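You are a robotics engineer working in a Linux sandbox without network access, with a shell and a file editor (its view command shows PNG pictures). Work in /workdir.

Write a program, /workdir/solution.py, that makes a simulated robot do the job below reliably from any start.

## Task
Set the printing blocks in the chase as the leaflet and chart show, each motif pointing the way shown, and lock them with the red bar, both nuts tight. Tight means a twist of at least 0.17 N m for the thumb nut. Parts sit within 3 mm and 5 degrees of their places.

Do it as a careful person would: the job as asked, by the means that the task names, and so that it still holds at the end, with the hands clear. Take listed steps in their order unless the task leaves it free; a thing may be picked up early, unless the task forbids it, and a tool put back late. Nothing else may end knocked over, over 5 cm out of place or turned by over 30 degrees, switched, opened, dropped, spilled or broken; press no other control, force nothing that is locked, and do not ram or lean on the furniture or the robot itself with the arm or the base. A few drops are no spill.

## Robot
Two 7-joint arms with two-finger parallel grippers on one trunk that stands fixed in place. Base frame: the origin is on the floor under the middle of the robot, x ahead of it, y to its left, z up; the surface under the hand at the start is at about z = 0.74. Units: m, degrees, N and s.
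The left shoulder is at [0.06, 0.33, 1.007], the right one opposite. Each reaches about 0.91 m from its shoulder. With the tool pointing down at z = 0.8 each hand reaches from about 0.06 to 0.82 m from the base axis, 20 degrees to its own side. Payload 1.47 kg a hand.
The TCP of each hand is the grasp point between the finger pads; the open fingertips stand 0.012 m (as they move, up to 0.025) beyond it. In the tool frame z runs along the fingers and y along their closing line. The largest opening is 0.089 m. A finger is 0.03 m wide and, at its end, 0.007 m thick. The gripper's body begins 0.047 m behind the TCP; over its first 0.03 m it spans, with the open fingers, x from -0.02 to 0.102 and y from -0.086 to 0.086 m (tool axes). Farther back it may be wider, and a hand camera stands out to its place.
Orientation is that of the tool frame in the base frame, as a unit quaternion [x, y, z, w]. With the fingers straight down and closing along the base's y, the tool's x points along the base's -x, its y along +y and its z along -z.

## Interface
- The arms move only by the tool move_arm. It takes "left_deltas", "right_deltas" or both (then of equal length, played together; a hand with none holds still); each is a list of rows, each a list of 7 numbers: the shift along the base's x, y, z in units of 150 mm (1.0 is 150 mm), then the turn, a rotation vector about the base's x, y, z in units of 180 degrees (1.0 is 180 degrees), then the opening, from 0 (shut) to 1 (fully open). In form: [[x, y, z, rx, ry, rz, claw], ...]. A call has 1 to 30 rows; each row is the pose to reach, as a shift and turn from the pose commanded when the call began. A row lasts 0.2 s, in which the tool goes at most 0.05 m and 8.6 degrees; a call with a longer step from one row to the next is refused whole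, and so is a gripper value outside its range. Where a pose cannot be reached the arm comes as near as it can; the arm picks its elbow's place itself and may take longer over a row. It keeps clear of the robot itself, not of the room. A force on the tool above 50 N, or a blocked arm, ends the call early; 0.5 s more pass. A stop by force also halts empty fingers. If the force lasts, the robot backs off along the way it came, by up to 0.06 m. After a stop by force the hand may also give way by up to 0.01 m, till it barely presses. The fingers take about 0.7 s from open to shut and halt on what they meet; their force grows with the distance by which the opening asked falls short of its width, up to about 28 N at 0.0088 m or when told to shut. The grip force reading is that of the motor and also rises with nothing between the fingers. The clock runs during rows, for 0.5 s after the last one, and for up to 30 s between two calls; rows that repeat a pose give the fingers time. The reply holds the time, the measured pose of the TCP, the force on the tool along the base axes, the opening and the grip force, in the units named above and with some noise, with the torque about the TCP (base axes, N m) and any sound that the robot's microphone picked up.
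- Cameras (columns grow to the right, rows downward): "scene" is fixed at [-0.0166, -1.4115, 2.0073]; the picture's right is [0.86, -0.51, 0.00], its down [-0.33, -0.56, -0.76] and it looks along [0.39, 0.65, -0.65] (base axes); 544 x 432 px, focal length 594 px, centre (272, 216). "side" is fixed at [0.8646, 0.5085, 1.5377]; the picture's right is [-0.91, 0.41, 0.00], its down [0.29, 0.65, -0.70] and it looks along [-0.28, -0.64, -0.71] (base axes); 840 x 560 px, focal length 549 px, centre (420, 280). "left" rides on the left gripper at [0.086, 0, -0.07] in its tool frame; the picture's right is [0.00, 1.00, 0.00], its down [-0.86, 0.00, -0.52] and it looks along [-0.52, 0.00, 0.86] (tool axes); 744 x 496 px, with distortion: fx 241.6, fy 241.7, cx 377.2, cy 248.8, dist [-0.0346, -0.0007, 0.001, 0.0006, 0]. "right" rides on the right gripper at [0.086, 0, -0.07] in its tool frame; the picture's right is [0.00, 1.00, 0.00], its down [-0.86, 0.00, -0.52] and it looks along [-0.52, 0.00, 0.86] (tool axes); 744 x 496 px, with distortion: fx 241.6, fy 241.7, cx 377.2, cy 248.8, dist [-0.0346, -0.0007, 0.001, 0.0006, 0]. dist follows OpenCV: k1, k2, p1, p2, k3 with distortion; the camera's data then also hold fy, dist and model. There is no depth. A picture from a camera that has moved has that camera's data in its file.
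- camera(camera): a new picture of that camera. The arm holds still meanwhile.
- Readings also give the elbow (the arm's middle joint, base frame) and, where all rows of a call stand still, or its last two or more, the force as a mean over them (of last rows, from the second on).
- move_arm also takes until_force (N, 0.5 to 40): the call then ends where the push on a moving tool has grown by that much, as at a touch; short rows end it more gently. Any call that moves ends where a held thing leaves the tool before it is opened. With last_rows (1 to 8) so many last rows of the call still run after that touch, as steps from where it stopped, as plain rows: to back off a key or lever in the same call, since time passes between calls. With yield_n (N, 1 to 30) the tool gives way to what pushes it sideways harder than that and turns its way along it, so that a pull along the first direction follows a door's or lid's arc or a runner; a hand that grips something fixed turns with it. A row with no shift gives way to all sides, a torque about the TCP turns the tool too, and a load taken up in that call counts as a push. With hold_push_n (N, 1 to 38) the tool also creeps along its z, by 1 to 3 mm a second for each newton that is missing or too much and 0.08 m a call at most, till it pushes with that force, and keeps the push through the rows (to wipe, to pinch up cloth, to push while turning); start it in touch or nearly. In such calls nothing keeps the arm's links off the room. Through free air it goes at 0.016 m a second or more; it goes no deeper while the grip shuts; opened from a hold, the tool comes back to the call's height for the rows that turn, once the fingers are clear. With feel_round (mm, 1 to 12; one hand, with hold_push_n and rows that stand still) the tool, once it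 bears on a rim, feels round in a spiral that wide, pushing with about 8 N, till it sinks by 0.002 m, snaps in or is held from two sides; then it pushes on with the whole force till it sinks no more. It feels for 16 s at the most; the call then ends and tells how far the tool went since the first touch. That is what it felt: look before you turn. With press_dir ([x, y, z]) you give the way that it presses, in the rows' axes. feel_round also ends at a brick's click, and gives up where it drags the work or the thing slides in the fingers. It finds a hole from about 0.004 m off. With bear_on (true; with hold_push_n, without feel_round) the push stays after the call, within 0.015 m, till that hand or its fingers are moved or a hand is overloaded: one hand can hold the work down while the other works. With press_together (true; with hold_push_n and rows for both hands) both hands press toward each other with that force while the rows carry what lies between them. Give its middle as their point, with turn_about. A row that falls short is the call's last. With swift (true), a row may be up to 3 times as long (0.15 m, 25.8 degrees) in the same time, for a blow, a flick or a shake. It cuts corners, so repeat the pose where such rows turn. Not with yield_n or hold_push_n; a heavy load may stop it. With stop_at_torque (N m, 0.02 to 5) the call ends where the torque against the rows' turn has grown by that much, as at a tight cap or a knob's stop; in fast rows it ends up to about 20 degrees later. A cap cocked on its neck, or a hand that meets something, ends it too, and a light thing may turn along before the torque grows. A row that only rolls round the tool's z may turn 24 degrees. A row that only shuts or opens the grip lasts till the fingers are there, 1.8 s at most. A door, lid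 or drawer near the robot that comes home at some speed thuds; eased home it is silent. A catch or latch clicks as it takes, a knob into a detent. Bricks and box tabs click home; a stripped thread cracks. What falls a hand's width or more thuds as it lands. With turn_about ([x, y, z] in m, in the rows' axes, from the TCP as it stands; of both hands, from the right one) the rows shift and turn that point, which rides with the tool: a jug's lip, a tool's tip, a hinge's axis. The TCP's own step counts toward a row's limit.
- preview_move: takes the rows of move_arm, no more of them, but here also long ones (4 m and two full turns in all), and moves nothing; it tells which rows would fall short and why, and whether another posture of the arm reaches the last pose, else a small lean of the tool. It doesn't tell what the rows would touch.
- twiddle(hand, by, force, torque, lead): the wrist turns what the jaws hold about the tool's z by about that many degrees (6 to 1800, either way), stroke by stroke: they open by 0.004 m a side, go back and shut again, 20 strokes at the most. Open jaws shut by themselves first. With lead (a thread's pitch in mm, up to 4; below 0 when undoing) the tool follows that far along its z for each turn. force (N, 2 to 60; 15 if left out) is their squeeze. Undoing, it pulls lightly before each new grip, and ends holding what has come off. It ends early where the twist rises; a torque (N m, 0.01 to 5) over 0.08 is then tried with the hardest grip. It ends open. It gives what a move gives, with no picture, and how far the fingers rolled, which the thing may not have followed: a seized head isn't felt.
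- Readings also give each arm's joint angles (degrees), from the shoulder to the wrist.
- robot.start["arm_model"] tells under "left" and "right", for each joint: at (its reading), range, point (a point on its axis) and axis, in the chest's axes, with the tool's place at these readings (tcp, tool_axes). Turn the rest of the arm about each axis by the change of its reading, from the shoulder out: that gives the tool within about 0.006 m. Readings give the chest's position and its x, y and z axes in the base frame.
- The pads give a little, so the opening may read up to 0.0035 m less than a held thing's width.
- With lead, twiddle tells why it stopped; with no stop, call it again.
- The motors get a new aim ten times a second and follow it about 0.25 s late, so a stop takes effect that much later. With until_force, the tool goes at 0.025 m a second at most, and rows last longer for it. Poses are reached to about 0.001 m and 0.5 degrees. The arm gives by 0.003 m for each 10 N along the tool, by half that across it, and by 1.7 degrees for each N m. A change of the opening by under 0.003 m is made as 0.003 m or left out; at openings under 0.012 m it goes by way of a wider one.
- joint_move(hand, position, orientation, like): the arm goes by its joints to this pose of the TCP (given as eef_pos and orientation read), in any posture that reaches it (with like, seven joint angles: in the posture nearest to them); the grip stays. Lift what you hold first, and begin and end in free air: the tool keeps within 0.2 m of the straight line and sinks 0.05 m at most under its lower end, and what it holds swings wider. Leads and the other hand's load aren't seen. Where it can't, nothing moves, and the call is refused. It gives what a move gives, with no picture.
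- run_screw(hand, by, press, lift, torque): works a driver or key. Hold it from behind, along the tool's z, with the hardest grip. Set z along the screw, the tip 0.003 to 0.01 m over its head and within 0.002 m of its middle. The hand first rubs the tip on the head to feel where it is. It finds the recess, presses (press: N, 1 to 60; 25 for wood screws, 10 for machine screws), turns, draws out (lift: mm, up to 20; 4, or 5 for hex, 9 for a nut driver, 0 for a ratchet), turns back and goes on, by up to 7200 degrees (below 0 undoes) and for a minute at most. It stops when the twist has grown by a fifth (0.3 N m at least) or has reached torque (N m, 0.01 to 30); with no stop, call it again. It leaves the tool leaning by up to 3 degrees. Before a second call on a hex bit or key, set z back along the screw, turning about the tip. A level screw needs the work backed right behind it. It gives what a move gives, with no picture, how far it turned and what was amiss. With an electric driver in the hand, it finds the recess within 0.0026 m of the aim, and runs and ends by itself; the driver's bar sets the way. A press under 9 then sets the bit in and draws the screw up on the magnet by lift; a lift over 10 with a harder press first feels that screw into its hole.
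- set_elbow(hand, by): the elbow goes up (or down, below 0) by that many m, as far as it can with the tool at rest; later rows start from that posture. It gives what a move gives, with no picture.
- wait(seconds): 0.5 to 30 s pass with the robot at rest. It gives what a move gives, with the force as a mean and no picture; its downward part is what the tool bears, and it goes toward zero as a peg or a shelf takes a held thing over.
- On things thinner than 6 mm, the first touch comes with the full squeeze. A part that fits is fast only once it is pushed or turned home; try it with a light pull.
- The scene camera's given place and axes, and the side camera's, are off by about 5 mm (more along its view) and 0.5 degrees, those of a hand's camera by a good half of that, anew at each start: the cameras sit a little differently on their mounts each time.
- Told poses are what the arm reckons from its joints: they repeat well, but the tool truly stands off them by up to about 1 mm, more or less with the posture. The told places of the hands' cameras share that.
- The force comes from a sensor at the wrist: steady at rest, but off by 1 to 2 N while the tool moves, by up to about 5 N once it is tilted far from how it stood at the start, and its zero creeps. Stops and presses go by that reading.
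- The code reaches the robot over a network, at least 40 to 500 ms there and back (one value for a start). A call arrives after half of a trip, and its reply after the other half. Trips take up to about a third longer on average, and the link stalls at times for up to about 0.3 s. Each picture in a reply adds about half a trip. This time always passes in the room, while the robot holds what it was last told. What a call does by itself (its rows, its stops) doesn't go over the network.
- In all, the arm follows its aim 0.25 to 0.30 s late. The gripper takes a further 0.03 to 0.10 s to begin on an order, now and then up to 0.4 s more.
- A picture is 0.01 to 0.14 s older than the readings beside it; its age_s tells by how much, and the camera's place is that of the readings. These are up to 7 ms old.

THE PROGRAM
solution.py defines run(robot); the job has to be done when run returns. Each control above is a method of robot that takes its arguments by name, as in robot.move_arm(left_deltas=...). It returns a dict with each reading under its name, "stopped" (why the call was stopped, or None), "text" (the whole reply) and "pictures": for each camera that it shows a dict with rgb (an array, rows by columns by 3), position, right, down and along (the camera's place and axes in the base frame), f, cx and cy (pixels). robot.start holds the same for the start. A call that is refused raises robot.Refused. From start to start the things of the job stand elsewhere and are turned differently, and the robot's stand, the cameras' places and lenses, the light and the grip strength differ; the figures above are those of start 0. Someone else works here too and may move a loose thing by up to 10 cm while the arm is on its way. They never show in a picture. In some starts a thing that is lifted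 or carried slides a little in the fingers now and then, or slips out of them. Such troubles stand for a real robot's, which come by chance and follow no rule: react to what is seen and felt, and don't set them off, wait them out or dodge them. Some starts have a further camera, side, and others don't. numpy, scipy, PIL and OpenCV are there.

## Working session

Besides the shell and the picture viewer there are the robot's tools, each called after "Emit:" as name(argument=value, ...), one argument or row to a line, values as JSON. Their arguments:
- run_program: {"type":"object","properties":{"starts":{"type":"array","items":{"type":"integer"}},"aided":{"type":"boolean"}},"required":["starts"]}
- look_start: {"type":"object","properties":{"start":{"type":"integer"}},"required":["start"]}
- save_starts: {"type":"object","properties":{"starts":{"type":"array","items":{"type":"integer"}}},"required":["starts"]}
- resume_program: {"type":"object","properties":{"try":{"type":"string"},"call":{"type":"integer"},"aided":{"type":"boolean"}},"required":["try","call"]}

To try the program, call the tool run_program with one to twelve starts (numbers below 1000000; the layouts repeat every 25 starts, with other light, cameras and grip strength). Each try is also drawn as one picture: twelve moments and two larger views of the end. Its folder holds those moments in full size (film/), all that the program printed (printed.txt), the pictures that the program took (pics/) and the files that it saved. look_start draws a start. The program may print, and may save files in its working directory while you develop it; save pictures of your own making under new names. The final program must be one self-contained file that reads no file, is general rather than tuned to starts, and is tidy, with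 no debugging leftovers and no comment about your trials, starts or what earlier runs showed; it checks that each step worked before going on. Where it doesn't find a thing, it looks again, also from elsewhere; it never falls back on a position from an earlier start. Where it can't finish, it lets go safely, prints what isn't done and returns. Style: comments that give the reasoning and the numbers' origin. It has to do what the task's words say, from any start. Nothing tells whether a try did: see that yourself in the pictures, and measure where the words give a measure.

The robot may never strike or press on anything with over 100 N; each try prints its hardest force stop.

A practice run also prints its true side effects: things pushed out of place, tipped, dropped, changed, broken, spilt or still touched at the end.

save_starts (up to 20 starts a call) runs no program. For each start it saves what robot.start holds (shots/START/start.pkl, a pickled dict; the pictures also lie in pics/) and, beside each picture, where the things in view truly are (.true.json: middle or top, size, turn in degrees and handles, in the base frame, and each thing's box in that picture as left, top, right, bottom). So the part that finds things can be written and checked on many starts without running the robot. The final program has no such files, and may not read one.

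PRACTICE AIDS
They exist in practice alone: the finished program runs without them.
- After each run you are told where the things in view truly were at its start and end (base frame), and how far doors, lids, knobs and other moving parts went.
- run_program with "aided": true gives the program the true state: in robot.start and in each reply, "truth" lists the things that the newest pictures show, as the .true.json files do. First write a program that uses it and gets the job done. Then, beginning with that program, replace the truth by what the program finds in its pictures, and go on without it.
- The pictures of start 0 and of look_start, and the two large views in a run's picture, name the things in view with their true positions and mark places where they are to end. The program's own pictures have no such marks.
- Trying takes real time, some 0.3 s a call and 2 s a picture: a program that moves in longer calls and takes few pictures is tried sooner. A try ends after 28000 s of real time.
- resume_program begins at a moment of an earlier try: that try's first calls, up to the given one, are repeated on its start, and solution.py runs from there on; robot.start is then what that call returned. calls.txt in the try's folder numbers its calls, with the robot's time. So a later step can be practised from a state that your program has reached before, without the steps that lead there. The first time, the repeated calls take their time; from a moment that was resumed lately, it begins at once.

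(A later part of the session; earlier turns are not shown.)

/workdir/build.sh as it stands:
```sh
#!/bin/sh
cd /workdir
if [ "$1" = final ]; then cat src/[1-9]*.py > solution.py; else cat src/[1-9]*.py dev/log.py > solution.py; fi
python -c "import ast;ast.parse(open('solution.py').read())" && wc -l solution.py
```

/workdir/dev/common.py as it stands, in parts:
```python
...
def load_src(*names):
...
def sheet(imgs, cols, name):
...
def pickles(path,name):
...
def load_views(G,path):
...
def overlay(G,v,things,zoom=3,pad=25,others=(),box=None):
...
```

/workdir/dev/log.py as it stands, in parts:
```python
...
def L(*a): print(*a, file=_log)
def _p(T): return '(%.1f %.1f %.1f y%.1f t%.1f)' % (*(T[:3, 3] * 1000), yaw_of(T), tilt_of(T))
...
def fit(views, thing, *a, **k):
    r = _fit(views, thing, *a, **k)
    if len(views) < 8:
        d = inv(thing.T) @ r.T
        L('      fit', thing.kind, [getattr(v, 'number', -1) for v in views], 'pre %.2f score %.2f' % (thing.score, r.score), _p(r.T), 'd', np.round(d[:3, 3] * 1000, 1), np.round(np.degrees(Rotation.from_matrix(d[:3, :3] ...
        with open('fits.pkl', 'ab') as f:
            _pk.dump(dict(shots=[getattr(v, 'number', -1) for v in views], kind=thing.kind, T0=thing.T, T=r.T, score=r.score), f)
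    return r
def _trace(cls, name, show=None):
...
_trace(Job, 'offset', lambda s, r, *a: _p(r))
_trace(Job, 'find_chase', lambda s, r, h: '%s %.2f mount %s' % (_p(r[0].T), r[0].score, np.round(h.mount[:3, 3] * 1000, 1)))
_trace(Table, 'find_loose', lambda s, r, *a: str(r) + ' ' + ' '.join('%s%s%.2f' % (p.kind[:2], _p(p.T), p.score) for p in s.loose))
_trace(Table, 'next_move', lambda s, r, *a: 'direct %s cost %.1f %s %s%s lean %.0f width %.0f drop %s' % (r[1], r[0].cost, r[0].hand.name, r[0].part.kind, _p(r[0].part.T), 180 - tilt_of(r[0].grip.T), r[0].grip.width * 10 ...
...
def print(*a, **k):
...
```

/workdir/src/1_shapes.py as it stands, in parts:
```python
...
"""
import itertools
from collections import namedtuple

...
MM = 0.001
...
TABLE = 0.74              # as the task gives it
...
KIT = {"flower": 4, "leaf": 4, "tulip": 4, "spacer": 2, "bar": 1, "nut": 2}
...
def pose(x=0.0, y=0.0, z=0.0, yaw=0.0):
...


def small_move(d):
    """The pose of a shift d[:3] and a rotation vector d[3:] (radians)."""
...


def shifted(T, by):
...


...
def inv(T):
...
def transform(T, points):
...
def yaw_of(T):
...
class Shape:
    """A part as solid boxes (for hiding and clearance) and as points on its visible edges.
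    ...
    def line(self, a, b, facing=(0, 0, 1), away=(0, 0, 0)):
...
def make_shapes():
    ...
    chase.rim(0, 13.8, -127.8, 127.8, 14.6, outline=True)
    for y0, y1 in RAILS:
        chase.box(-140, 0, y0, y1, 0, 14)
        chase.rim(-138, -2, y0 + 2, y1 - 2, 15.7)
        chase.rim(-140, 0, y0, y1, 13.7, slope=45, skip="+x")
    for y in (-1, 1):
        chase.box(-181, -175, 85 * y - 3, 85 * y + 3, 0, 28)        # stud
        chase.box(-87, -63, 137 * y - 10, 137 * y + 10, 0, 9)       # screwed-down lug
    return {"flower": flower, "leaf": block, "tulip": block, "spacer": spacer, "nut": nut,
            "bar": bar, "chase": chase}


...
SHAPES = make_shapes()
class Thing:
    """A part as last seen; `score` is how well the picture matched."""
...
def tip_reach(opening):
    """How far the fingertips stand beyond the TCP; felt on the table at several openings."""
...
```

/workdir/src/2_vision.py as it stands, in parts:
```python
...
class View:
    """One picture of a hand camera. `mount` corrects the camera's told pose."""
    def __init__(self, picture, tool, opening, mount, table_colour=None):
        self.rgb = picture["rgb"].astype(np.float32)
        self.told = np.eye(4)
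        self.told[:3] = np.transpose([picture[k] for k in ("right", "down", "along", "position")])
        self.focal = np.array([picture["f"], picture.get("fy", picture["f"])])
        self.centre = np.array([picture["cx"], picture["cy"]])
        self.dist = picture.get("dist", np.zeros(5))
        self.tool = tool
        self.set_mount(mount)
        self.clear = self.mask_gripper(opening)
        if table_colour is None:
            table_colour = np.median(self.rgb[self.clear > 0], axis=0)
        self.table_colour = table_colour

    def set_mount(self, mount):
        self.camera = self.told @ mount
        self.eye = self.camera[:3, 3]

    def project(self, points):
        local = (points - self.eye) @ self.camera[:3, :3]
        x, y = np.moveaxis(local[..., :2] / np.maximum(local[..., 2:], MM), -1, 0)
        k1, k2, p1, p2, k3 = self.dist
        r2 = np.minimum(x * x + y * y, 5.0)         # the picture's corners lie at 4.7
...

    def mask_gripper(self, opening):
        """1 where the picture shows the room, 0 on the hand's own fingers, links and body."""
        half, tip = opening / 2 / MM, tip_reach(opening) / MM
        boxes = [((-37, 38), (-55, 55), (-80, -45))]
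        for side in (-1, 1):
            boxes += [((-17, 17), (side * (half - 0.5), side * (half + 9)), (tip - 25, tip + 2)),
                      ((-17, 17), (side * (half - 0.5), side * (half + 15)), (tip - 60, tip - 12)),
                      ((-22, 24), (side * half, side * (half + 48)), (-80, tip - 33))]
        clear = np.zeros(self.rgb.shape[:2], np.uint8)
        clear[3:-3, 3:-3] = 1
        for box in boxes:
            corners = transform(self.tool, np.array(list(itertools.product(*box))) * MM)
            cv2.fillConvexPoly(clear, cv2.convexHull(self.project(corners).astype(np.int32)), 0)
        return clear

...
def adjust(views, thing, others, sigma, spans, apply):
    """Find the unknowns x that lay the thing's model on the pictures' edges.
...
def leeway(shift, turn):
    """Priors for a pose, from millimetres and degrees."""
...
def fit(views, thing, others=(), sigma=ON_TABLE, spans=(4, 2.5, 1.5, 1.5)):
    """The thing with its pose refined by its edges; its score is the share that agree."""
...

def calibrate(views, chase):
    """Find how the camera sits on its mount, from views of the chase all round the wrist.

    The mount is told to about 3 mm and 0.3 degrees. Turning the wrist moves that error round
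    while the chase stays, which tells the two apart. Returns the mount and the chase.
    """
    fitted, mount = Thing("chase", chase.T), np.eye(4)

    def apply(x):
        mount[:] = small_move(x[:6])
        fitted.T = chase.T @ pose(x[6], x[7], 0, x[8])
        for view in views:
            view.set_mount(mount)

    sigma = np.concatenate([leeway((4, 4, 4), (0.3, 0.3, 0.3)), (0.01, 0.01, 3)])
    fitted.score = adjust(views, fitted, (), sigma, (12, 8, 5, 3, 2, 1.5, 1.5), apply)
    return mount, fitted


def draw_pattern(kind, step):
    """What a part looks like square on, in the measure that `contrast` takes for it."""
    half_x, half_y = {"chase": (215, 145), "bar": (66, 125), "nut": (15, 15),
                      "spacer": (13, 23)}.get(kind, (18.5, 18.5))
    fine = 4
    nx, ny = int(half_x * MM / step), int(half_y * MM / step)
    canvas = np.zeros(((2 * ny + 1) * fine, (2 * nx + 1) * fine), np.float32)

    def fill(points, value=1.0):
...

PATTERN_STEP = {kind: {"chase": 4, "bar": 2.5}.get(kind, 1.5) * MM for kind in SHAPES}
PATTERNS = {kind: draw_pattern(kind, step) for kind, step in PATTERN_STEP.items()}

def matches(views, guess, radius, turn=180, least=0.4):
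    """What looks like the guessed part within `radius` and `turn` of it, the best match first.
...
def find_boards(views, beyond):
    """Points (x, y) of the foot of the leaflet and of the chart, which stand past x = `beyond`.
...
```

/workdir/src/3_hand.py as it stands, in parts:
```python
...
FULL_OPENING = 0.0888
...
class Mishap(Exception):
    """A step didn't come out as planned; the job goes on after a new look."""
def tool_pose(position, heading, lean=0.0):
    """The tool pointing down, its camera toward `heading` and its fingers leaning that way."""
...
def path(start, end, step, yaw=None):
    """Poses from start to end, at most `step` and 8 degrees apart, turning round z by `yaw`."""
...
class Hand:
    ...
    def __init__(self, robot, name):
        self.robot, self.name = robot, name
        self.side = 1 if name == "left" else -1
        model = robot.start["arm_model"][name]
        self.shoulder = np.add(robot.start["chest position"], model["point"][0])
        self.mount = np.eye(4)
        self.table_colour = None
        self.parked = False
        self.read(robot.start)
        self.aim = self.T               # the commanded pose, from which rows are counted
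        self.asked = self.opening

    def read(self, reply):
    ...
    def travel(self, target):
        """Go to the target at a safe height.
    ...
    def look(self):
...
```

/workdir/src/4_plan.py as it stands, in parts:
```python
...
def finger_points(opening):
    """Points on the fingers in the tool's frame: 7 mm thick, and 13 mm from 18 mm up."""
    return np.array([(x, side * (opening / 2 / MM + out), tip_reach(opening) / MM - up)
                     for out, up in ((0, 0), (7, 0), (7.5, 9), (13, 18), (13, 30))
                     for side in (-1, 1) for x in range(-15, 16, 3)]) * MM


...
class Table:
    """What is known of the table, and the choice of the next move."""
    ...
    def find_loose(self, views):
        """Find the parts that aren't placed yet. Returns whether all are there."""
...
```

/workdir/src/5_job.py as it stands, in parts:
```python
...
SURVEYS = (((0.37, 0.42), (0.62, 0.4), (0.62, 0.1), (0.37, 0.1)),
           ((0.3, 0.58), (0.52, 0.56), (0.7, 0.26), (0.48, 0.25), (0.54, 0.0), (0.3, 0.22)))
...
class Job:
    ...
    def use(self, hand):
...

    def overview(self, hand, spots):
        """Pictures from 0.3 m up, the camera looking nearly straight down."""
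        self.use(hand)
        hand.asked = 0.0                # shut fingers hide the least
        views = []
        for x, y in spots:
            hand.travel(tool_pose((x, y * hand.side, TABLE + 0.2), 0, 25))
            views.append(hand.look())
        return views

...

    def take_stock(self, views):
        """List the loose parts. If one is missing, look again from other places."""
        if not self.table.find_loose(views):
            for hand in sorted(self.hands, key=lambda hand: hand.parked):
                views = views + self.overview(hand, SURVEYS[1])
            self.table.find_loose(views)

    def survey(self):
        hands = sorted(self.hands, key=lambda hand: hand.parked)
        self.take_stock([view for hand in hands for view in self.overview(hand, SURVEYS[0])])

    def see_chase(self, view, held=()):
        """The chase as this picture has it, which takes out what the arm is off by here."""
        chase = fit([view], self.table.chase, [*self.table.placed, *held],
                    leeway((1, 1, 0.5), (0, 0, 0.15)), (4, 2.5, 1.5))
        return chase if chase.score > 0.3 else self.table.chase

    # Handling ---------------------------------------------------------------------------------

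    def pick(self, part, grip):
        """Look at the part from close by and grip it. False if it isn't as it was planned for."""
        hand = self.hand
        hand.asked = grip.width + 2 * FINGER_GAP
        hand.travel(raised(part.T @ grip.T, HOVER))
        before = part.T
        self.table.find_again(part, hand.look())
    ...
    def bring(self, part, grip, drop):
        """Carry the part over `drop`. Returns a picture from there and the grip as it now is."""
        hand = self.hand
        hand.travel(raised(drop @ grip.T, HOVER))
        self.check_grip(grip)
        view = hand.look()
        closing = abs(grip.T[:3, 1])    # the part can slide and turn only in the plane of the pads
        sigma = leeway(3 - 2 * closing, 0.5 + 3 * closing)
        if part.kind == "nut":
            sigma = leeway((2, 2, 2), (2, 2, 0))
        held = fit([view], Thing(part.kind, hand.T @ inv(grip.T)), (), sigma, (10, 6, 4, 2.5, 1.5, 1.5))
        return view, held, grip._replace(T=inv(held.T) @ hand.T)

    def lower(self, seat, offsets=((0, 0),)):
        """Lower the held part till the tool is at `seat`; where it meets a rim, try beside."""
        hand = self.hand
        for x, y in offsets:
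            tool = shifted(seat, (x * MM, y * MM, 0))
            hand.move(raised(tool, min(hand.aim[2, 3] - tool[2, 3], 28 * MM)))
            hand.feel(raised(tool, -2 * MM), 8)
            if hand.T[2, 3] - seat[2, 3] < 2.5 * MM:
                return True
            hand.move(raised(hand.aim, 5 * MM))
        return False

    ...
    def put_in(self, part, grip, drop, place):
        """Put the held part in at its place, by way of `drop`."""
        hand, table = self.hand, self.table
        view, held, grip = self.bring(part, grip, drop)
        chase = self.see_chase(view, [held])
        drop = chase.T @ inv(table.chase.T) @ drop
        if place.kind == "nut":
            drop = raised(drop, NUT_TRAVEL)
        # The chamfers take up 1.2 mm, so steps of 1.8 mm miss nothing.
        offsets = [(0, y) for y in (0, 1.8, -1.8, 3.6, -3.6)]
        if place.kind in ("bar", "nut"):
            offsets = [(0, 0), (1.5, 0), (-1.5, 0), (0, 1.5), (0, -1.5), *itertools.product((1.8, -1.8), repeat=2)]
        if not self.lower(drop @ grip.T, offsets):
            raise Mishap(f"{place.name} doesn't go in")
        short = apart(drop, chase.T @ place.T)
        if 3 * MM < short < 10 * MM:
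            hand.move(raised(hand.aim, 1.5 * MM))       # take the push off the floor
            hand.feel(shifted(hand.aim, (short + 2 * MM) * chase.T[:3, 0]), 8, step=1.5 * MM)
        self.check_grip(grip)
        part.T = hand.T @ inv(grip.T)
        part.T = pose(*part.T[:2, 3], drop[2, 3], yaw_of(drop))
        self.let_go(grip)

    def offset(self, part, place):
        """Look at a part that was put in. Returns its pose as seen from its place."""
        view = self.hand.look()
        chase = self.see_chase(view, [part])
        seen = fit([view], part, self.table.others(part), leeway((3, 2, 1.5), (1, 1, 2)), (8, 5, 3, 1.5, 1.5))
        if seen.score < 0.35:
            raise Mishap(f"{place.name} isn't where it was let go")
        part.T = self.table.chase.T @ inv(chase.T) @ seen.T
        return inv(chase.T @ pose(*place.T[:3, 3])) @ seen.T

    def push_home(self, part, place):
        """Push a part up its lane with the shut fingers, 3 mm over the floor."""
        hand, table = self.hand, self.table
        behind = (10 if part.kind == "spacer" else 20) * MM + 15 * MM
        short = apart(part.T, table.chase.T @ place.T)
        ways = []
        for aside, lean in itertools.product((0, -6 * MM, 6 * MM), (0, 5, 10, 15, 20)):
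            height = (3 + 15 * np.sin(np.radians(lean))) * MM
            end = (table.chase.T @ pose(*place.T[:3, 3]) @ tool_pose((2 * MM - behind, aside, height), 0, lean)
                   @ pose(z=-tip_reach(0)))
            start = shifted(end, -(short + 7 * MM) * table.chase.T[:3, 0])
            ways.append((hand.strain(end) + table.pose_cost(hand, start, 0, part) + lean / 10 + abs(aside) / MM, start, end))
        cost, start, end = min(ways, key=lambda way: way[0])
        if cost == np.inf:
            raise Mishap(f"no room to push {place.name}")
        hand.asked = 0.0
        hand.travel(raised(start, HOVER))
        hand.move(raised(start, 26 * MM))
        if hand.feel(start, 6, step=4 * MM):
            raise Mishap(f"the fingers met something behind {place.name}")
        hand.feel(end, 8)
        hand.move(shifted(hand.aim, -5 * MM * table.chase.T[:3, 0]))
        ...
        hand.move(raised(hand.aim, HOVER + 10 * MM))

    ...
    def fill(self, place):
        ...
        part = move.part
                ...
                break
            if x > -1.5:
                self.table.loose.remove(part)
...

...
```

View /workdir/pics/a.png

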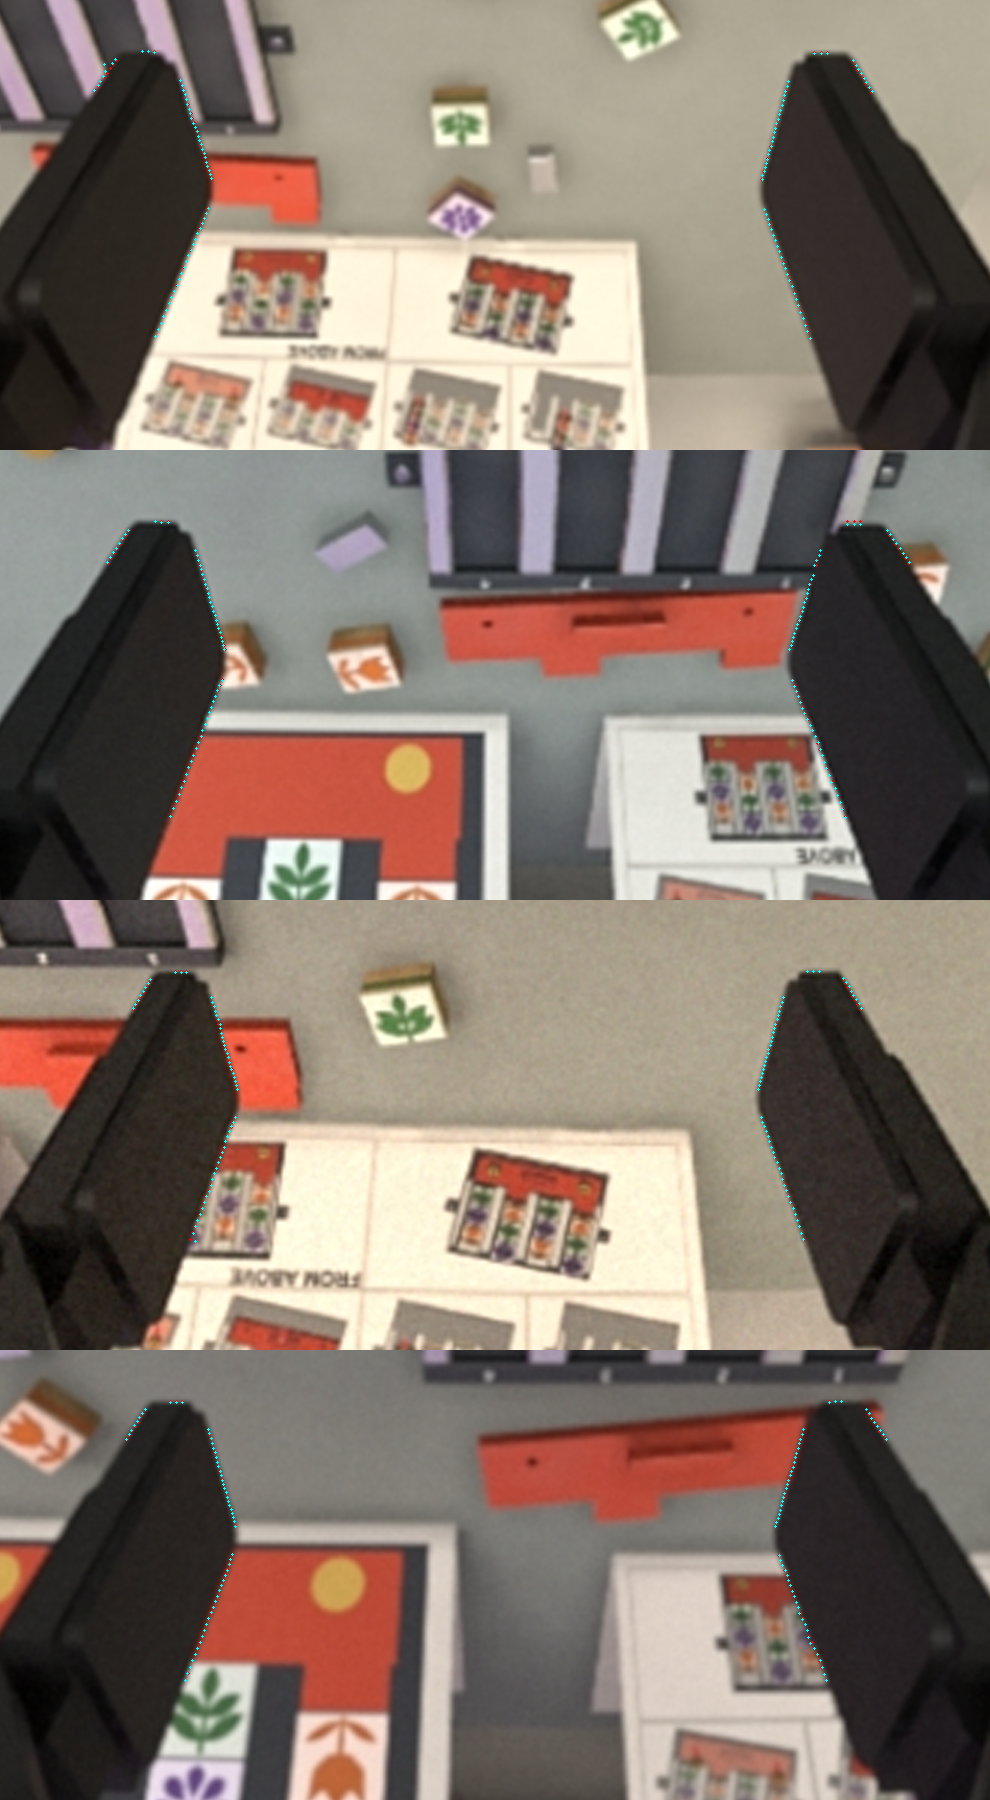

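```bash
cd /workdir && python - <<'EOF'
s=open('src/1_shapes.py').read()
s=s.replace('''    return {"flower": flower, "leaf": block, "tulip": block, "spacer": spacer, "nut": nut,
            "bar": bar, "chase": chase}
''','''
    fingers = Shape(top=0, symmetry=360, spacing=1)     # wide open, in the tool's frame
    for y in (-1, 1):
        fingers.line((14.7, 46.4 * y, 11.4), (14.7, 50.5 * y, 11.4), (1, 0, 0))         # tip
        fingers.line((14.7, 52.1 * y, 2.5), (14.7, 52.1 * y, 10.5), (1, 0, 0))          # back
        fingers.line((-12, 44.4 * y, 11), (11, 44.4 * y, 11), (0, -y, 0))               # pad
        fingers.line((-14.3, 44.4 * y, -14), (-14.3, 44.4 * y, 8.5), (0, -y, 0))
    return {"flower": flower, "leaf": block, "tulip": block, "spacer": spacer, "nut": nut,
            "bar": bar, "chase": chase, "fingers": fingers}
''')
s=s.replace("import itertools\n","import copy\nimport itertools\n")
open('src/1_shapes.py','w').write(s)
s=open('src/2_vision.py').read()
i,j=s.index('def calibrate'),s.index('def draw_pattern')
s=s[:i]+'''def calibrate(views):
    """Find how the camera sits on its mount, which is told only to about 3 mm and 0.3 degrees.

    The open fingers are the one thing that stays put in these views, so their mean shows the
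    fingers on a smooth ground. Returns the mount and the share of edges that agree.
    """
    blend, mount = copy.copy(views[0]), np.eye(4)
    blend.rgb = np.mean([view.rgb for view in views], axis=0)
    blend.clear = np.ones_like(blend.clear)

    def apply(x):
        mount[:] = small_move(x)
        blend.camera = blend.told @ mount

    score = adjust([blend], Thing("fingers", blend.tool), (), leeway((3, 3, 3), (0.2, 0.2, 0.2)),
                   (20, 14, 10, 6, 3, 2, 1.5, 1.5), apply)
    return mount, score


'''+s[j:]
s=s.replace('''        self.tool = tool
        self.set_mount(mount)
        self.clear = self.mask_gripper(opening)
''','''        self.tool, self.opening = tool, opening
        self.set_mount(mount)
''').replace('''        self.camera = self.told @ mount
        self.eye = self.camera[:3, 3]
''','''        self.camera = self.told @ mount
        self.clear = self.mask_gripper()

    @property
    def eye(self):
        return self.camera[:3, 3]
''').replace('def mask_gripper(self, opening):','def mask_gripper(self):').replace('half, tip = opening / 2 / MM, tip_reach(opening) / MM','half, tip = self.opening / 2 / MM, tip_reach(self.opening) / MM')
s=s.replace("for kind in SHAPES}\nPATTERNS","for kind in (*KIT, \"chase\")}\nPATTERNS")
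open('src/2_vision.py','w').write(s)
s=open('src/4_plan.py').read()
s=s.replace("((0, 0), (7, 0), (7.5, 9), (13, 18), (13, 30))","((0, 0), (7.7, 0), (7.7, 9), (13, 18), (13, 30))").replace("7 mm thick, and 13","7.7 mm thick, and 13")
open('src/4_plan.py','w').write(s)
EOF
cat > dev/t10.py <<'EOF'
import sys,time,re; sys.path.insert(0,'/workdir/dev')
from common import *
G=load_src('1','2'); globals().update(G)
np.set_printoptions(precision=1,suppress=True,linewidth=200)
V=load_views(G,'008_start0'); d=pickle.load(open('shots/0/start.pkl','rb')); M={}
for n in('left','right'):
    T=pose(*d[n+'_eef_pos']); T[:3,:3]=Rotation.from_quat(d[n+'_orientation']).as_matrix()
    M[n],sc=calibrate([View(d['pictures'][n],T,.0888,np.eye(4))]); print(M[n][:3,3]*1000,sc)
for v in V: v.set_mount(M[v.h])
out=[]
for f in pickles('008_start0','fits.pkl'):
    if f['shots'][0]>35: break
    v=V[f['shots'][0]]; T0=f['T0'].copy()
    if f['kind']=='chase': r=fit([v],Thing('chase',pose(.7,-.2,TABLE)),(),leeway((2,2,2),(.2,.2,.4)))
    elif T0[2,3]>.77: r=fit([v],Thing('spacer',T0),(),leeway((1,3,3),(3.5,.5,.5)),(10,6,4,2.5,1.5,1.5)); out.append(overlay(G,v,[r],4))
    else: r=fit([v],Thing('spacer',T0),(),leeway((3,3,3),(0,0,3)))
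    dd=inv(T0)@r.T
    print(f['shots'],f['kind'],r.T[:3,3]*1000,'%.2f'%r.score,dd[:3,3]*1000,np.degrees(Rotation.from_matrix(dd[:3,:3]).as_rotvec()))
sheet(out,3,'pics/a.png')
EOF
python dev/t10.py
```

```text
[3.3 3.  3.3] 0.9912280701754386
[ 2.9  2.6 -1.7] 1.0
[16] spacer [ 782.8 -379.2  740.4] 0.95 [ 0.6 -0.8 -0.7] [0.  0.  0.4]
[17] spacer [ 673.4 -169.1  790.2] 0.97 [-0.   0.8 -2.3] [ 2.3 -0.  -0. ]
[17] chase [ 700.4 -199.2  741.1] 0.87 [ 0.  -0.   1.1] [ 0.1 -0.1 -0.4]
[18] chase [ 700.7 -199.   740.9] 0.89 [0.3 0.2 0.9] [ 0.1 -0.1 -0.4]
[18] spacer [ 674.  -172.8  750.7] 0.68 [-0.1  2.4 -0.1] [ 0.  0. -0.]
[19] chase [ 700.6 -199.   740.9] 0.82 [0.2 0.2 0.9] [-0.  -0.2 -0.4]
[19] spacer [ 690.8 -167.9  748.8] 0.72 [-0.6 -0.3  0.8] [ 0.   0.  -0.2]
[20] spacer [757.1 132.9 738.6] 0.86 [-0.1 -0.6 -2.6] [ 0.  0. -1.]
[29] spacer [714.6 175.1 739.3] 0.90 [-0.   0.6 -0.6] [0.  0.  0.1]
[30] spacer [622.1  25.  781.7] 0.94 [-0.1 -2.8 -3.1] [-2.9  0.   0. ]
[31] spacer [627.5  25.4 739.7] 0.89 [-0.4  1.  -0.3] [0. 0. 0.]
[32] spacer [ 673.6 -293.7  790.8] 0.88 [-0.2 -1.5 -2.7] [-2.8  0.   0. ]
[32] chase [ 701.  -199.5  740.9] 0.84 [ 0.7 -0.4  0.9] [ 0.1 -0.1 -0.4]
[33] chase [ 700.9 -199.4  740.7] 0.87 [ 0.5 -0.2  0.7] [ 0.1 -0.1 -0.4]
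[33] spacer [ 674.7 -295.2  749.3] 0.64 [-0.5  0.1 -1. ] [0. 0. 1.]
[34] chase [ 701.  -199.4  741. ] 0.81 [ 0.7 -0.2  1. ] [-0.  -0.2 -0.4]
[34] spacer [ 690.1 -292.5  748.1] 0.64 [-0.7 -0.2  0.1] [ 0.   0.  -1.1]
[35] chase [ 701.1 -199.1  740.9] 0.80 [0.8 0.1 0.9] [-0.  -0.2 -0.3]
[35] spacer [ 690.4 -292.3  748.2] 0.74 [-0.4 -0.1  0.2] [ 0.   0.  -0.1]
```

View /workdir/pics/a.png

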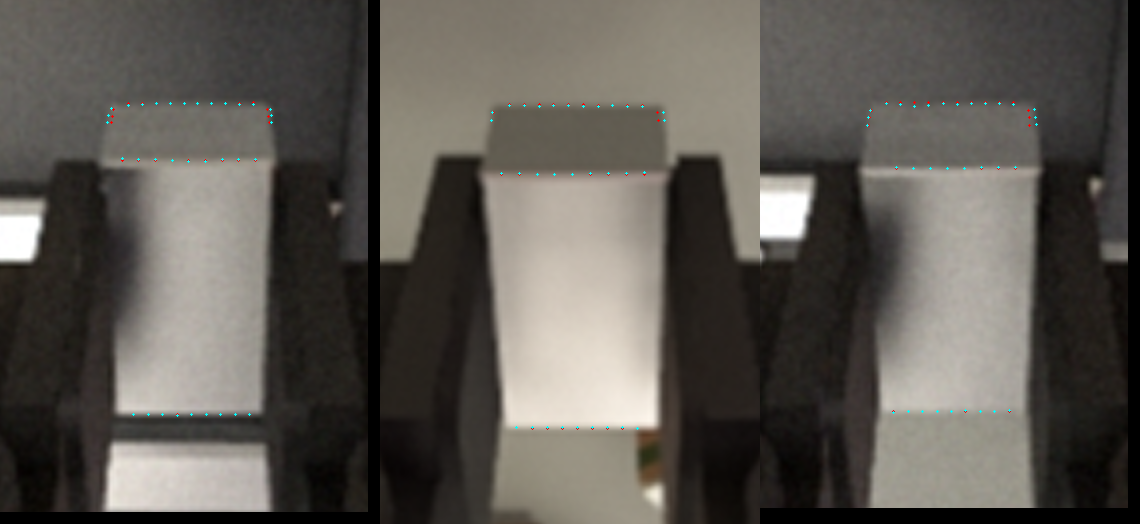

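```bash
cd /workdir && python - <<'EOF'
s=open('src/5_job.py').read()
i,j=s.index('    def overview'),s.index('    def take_stock')
s=s[:i]+'''    def overview(self, spots):
        """Pictures by both hands from 0.3 m up, the cameras looking nearly straight down."""
        views = []
        for hand in sorted(self.hands, key=lambda hand: hand.parked):
            self.use(hand)
            hand.asked = FULL_OPENING
            own = []
            for x, y in spots:
                hand.travel(tool_pose((x, y * hand.side, TABLE + 0.2), 0, 25))
                own.append(hand.look())
            if not hand.calibrated:
                mount, score = calibrate(own)
                if score < 0.7:
                    raise Mishap(f"the {hand.name} camera could not be calibrated")
                hand.mount, hand.calibrated = mount, True
                for view in own:
                    view.set_mount(mount)
            views += own
        return views

    def begin(self):
        views = self.overview(SURVEYS[0])
        guess = matches(views, Thing("chase", pose(0.65, 0, TABLE)), 0.4, turn=30)[0]
        chase = fit(views, guess, (), leeway((5, 5, 0), (0, 0, 3)), (6, 4, 2.5, 1.5, 1.5))
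        self.table = Table(self.hands, chase, find_boards(views, chase.T[0, 3] + 0.05))
        self.take_stock(views)
        corners = transform(chase.T, chase.shape.edges[:, 0])
        self.table.area = Delaunay([*corners[:, :2], *(part.T[:2, 3] for part in self.table.loose)])

'''+s[j:]
i,j=s.index('    def take_stock'),s.index('    # Handling')
s=s[:i]+'''    def take_stock(self, views):
        """List the loose parts. If one is missing, look again from other places."""
        if not self.table.find_loose(views):
            self.table.find_loose(views + self.overview(SURVEYS[1]))

    def survey(self):
        self.take_stock(self.overview(SURVEYS[0]))

    def see_chase(self, view, held=()):
        """The chase as this picture has it, which takes out what the arm is off by here."""
        chase = fit([view], self.table.chase, [*self.table.placed, *held],
                    leeway((1, 1, 0.7), (0.1, 0.1, 0.2)), (6, 4, 2.5, 1.5, 1.5))
        return chase if chase.score > 0.3 else self.table.chase

'''+s[j:]
i,j=s.index('        closing = abs('),s.index('    def lower')
s=s[:i]+'''        # Few edges show between the fingers, so the part is taken to be as it was gripped unless
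        # they say otherwise. It can slide and turn only in the plane of the pads.
        guess = Thing(part.kind, hand.T @ inv(grip.T))
        along, closing = abs((grip.T[:3, :3] @ pose(z=0)[:3, :3])[:, :2].T)
        held = fit([view], guess, (), leeway((0.6, 0.6, 0.3), (0.3, 0.3, 0.3)), (5, 3, 1.5, 1.5))
        slid = fit([view], guess, (), leeway(3 - 2.5 * closing, 0.5 + 3 * closing), (14, 10, 6, 4, 2.5, 1.5, 1.5))
        if slid.score > held.score + 0.25:
            held = slid
        return view, held, grip._replace(T=inv(held.T) @ hand.T)

'''+s[j:]
s=s.replace('''        along, closing = abs((grip.T[:3, :3] @ pose(z=0)[:3, :3])[:, :2].T)
''','''        closing = abs(grip.T[:3, 1])
''')
s=s.replace('''        part.T = hand.T @ inv(grip.T)
        part.T = pose(*part.T[:2, 3], drop[2, 3], yaw_of(drop))
''','''        part.T = table.chase.T @ inv(chase.T) @ drop
        if short > 3 * MM:
            part.T = shifted(part.T, (hand.T @ inv(grip.T) - drop)[:3, 3] @ chase.T[:3, 0] * chase.T[:3, 0])
''')
i,j=s.index('    def offset'),s.index('    def push_home')
s=s[:i]+'''    def offset(self, part, place):
        """Look at a part that was put in. Returns its pose as seen from its place."""
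        view = self.hand.look()
        chase = self.see_chase(view, [part])
        correction = chase.T @ inv(self.table.chase.T)
        guess = Thing(part.kind, correction @ part.T)
        seen = fit([view], guess, [chase, *self.table.placed], leeway((2, 2, 0.2), (0, 0, 1)), (6, 4, 2.5, 1.5, 1.5))
        if seen.score < 0.35:
            raise Mishap(f"{place.name} isn't where it was let go")
        part.T = inv(correction) @ seen.T
        return inv(chase.T @ pose(*place.T[:3, 3])) @ seen.T

'''+s[j:]
s=s.replace("if x > -1.5:","if x > -2:")
open('src/5_job.py','w').write(s)
s=open('src/3_hand.py').read()
s=s.replace("self.mount = np.eye(4)\n","self.mount, self.calibrated = np.eye(4), False\n")
open('src/3_hand.py','w').write(s)
s=open('dev/log.py').read()
i=s.index("_trace(Job, 'find_chase'"); j=s.index("\n",i)
s=s[:i]+'''_cal = calibrate
def calibrate(v):
    m, sc = _cal(v); L('   calibrate', np.round(m[:3, 3] * 1000, 1), '%.2f' % sc); return m, sc'''+s[j:]
s=s.replace("if len(views) < 8:","if len(views) < 8 or thing.kind == 'chase':")
s=s.replace("_trace(Table, 'find_loose', lambda s, r, *a: str(r) + ' ' + ' '.join('%s%s%.2f' % (p.kind[:2], _p(p.T), p.score) for p in s.loose))","_trace(Table, 'find_loose', lambda s, r, *a: str(r) + ' ' + ' '.join('%s(%.0f,%.0f,%.0f)%.2f' % (p.kind[:2], *p.T[:3, 3] * 1000, p.score) for p in s.loose))")
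open('dev/log.py','w').write(s)
EOF
./build.sh
```

```text
1224 solution.py
```

Emit:
run_program(
  starts=[0,28],
)

```text
start 0: the program crashed; ended at 143 s after 56 calls; force stops 0; side effects: none; picture: runs/009_start0/film.png
truly, at the start (base frame, m): flower block middle [0.801, 0.067, 0.752], turned 141.0 degrees; leaf block middle [0.695, 0.07, 0.752], turned -88.0 degrees; tulip block middle [0.54, -0.382, 0.752], turned 26.0 degrees; half spacer middle [0.757, 0.133, 0.748], turned -173.0 degrees; tulip block middle [0.549, 0.082, 0.752], turned 53.0 degrees; flower block middle [0.718, -0.624, 0.752], turned 138.0 degrees; leaf block middle [0.534, -0.013, 0.752], turned -51.0 degrees; flower block middle [0.524, -0.535, 0.752], turned 142.0 degrees; leaf block middle [0.376, -0.312, 0.752], turned -8.0 degrees; tulip block middle [0.473, 0.055, 0.752], turned 4.0 degrees; half spacer middle [0.782, -0.38, 0.748], turned 142.0 degrees; tulip block middle [0.399, -0.207, 0.752], turned -20.0 degrees; flower block middle [0.615, -0.644, 0.752], turned 139.0 degrees; leaf block middle [0.604, 0.195, 0.752], turned -147.0 degrees; locking bar middle [0.783, -0.167, 0.751], turned -93.0 degrees; thumb nut middle [0.556, 0.288, 0.746], turned -93.0 degrees
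truly, at the end (base frame, m): flower block middle [0.801, 0.067, 0.752], turned 141.0 degrees; leaf block middle [0.695, 0.07, 0.752], turned -88.0 degrees; tulip block middle [0.54, -0.382, 0.752], turned 26.0 degrees; half spacer middle [0.624, -0.136, 0.764], turned 86.0 degrees; tulip block middle [0.549, 0.082, 0.752], turned 53.0 degrees; flower block middle [0.718, -0.624, 0.752], turned 138.0 degrees; leaf block middle [0.534, -0.013, 0.752], turned -51.0 degrees; flower block middle [0.524, -0.535, 0.752], turned 142.0 degrees; leaf block middle [0.376, -0.312, 0.752], turned -8.0 degrees; tulip block middle [0.473, 0.055, 0.752], turned 4.0 degrees; half spacer middle [0.782, -0.38, 0.748], turned 142.0 degrees; tulip block middle [0.399, -0.207, 0.752], turned -20.0 degrees; flower block middle [0.615, -0.644, 0.752], turned 139.0 degrees; leaf block middle [0.604, 0.195, 0.752], turned -147.0 degrees; locking bar middle [0.783, -0.167, 0.751], turned -93.0 degrees; thumb nut middle [0.556, 0.288, 0.746], turned -93.0 degrees
the spacer of column 2: the spacer isn't where it was
the spacer of column 2: the arm fell short
Traceback (most recent call last):
  File "solution.py", line 1142, in do
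    if self.fill(place):
       ~~~~~~~~~^^^^^^^
  File "solution.py", line 1203, in g
    try: r = f(self, *a, **k)
             ~^^^^^^^^^^^^^^^
  File "solution.py", line 1116, in fill
    self.put_in(part, move.grip, move.drop, place)
    ~~~~~~~~~~~^^^^^^^^^^^^^^^^^^^^^^^^^^^^^^^^^^^
  File "solution.py", line 1203, in g
    try: r = f(self, *a, **k)
             ~^^^^^^^^^^^^^^^
  File "solution.py", line 1030, in put_in
    view, held, grip = self.bring(part, grip, drop)
                       ~~~~~~~~~~^^^^^^^^^^^^^^^^^^
  File "solution.py", line 1203, in g
    try: r = f(self, *a, **k)
             ~^^^^^^^^^^^^^^^
  File "solution.py", line 990, in bring
    hand.travel(raised(drop @ grip.T, HOVER))
    ~~~~~~~~~~~^^^^^^^^^^^^^^^^^^^^^^^^^^^^^^
  File "solution.py", line 665, in travel
    self.follow(path(self.aim, up, 0.02) + path(up, a, 0.04) + path(a, b, 0.04, yaw)
    ~~~~~~~~~~~^^^^^^^^^^^^^^^^^^^^^^^^^^^^^^^^^^^^^^^^^^^^^^^^^^^^^^^^^^^^^^^^^^^^^
  File "solution.py", line 643, in follow
    raise Mishap(stopped)
<run_path>.Mishap: the arm fell short

During handling of the above exception, another exception occurred:

Traceback (most recent call last):
  File "solution.py", line 1222, in run
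    try: _run(_Spy(robot))
         ~~~~^^^^^^^^^^^^^
  File "solution.py", line 1154, in run
    Job(robot).do()
    ~~~~~~~~~~~~~^^
  File "solution.py", line 1146, in do
    self.recover()
    ~~~~~~~~~~~~^^
  File "solution.py", line 1203, in g
    try: r = f(self, *a, **k)
             ~^^^^^^^^^^^^^^^
  File "solution.py", line 1134, in recover
    hand.move(raised(hand.aim, HOVER))
    ~~~~~~~~~^^^^^^^^^^^^^^^^^^^^^^^^^
  File "solution.py", line 646, in move
    self.follow(path(self.aim, target, 0.02))
    ~~~~~~~~~~~^^^^^^^^^^^^^^^^^^^^^^^^^^^^^^
  File "solution.py", line 643, in follow
    raise Mishap(stopped)
<run_path>.Mishap: the arm fell short

start 28: the program crashed; ended at 307 s after 123 calls; force stops 0; side effects: none; picture: runs/009_start28/film.png
truly, at the start (base frame, m): flower block middle [0.61, 0.232, 0.752], turned -151.0 degrees; leaf block middle [0.705, 0.318, 0.752], turned 21.0 degrees; tulip block middle [0.783, -0.271, 0.752], turned -169.0 degrees; half spacer middle [0.438, 0.115, 0.748], turned -23.0 degrees; tulip block middle [0.709, 0.17, 0.752], turned -82.0 degrees; flower block middle [0.392, -0.105, 0.752], turned 51.0 degrees; leaf block middle [0.791, 0.273, 0.752], turned -93.0 degrees; flower block middle [0.551, -0.448, 0.752], turned -71.0 degrees; leaf block middle [0.47, -0.075, 0.752], turned 95.0 degrees; tulip block middle [0.515, 0.17, 0.752], turned 61.0 degrees; half spacer middle [0.681, -0.174, 0.748], turned -56.0 degrees; tulip block middle [0.783, -0.174, 0.752], turned 12.0 degrees; flower block middle [0.372, -0.189, 0.752], turned 38.0 degrees; leaf block middle [0.571, 0.436, 0.752], turned 65.0 degrees; locking bar middle [0.765, -0.006, 0.751], turned -86.0 degrees; thumb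 nut middle [0.478, 0.255, 0.746], turned -126.0 degrees
truly, at the end (base frame, m): flower block middle [0.68, 0.093, 0.76], turned -180.0 degrees; leaf block middle [0.64, 0.093, 0.76], turned -90.0 degrees; tulip block middle [0.783, -0.271, 0.752], turned -169.0 degrees; half spacer middle [0.69, 0.031, 0.756], turned -90.0 degrees; tulip block middle [0.677, 0.156, 0.752], turned -105.0 degrees; flower block middle [0.392, -0.105, 0.752], turned 51.0 degrees; leaf block middle [0.791, 0.273, 0.752], turned -93.0 degrees; flower block middle [0.551, -0.448, 0.752], turned -71.0 degrees; leaf block middle [0.47, -0.075, 0.752], turned 95.0 degrees; tulip block middle [0.515, 0.17, 0.752], turned 61.0 degrees; half spacer middle [0.69, -0.093, 0.756], turned 90.0 degrees; tulip block middle [0.783, -0.174, 0.752], turned 12.0 degrees; flower block middle [0.372, -0.189, 0.752], turned 38.0 degrees; leaf block middle [0.571, 0.436, 0.752], turned 65.0 degrees; locking bar middle [0.765, -0.006, 0.751], turned -86.0 degrees; thumb nut middle [0.478, 0.255, 0.746], turned -126.0 degrees
the tulip of column 1: stopped in row 8 (left hand): the held thing left the tool; the commanded pose is now the measured one
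the tulip of column 1: the arm fell short
Traceback (most recent call last):
  File "solution.py", line 1142, in do
    if self.fill(place):
       ~~~~~~~~~^^^^^^^
  File "solution.py", line 1203, in g
    try: r = f(self, *a, **k)
             ~^^^^^^^^^^^^^^^
  File "solution.py", line 1111, in fill
    if not self.pick(part, move.grip):
           ~~~~~~~~~^^^^^^^^^^^^^^^^^
  File "solution.py", line 1203, in g
    try: r = f(self, *a, **k)
             ~^^^^^^^^^^^^^^^
  File "solution.py", line 970, in pick
    hand.travel(raised(part.T @ grip.T, HOVER))
    ~~~~~~~~~~~^^^^^^^^^^^^^^^^^^^^^^^^^^^^^^^^
  File "solution.py", line 665, in travel
    self.follow(path(self.aim, up, 0.02) + path(up, a, 0.04) + path(a, b, 0.04, yaw)
    ~~~~~~~~~~~^^^^^^^^^^^^^^^^^^^^^^^^^^^^^^^^^^^^^^^^^^^^^^^^^^^^^^^^^^^^^^^^^^^^^
  File "solution.py", line 643, in follow
    raise Mishap(stopped)
<run_path>.Mishap: the arm fell short

During handling of the above exception, another exception occurred:

Traceback (most recent call last):
  File "solution.py", line 1222, in run
    try: _run(_Spy(robot))
         ~~~~^^^^^^^^^^^^^
  File "solution.py", line 1154, in run
    Job(robot).do()
    ~~~~~~~~~~~~~^^
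  File "solution.py", line 1146, in do
    self.recover()
    ~~~~~~~~~~~~^^
  File "solution.py", line 1203, in g
    try: r = f(self, *a, **k)
             ~^^^^^^^^^^^^^^^
  File "solution.py", line 1134, in recover
    hand.move(raised(hand.aim, HOVER))
    ~~~~~~~~~^^^^^^^^^^^^^^^^^^^^^^^^^
  File "solution.py", line 646, in move
    self.follow(path(self.aim, target, 0.02))
    ~~~~~~~~~~~^^^^^^^^^^^^^^^^^^^^^^^^^^^^^^
  File "solution.py", line 643, in follow
    raise Mishap(stopped)
<run_path>.Mishap: the arm fell short
```

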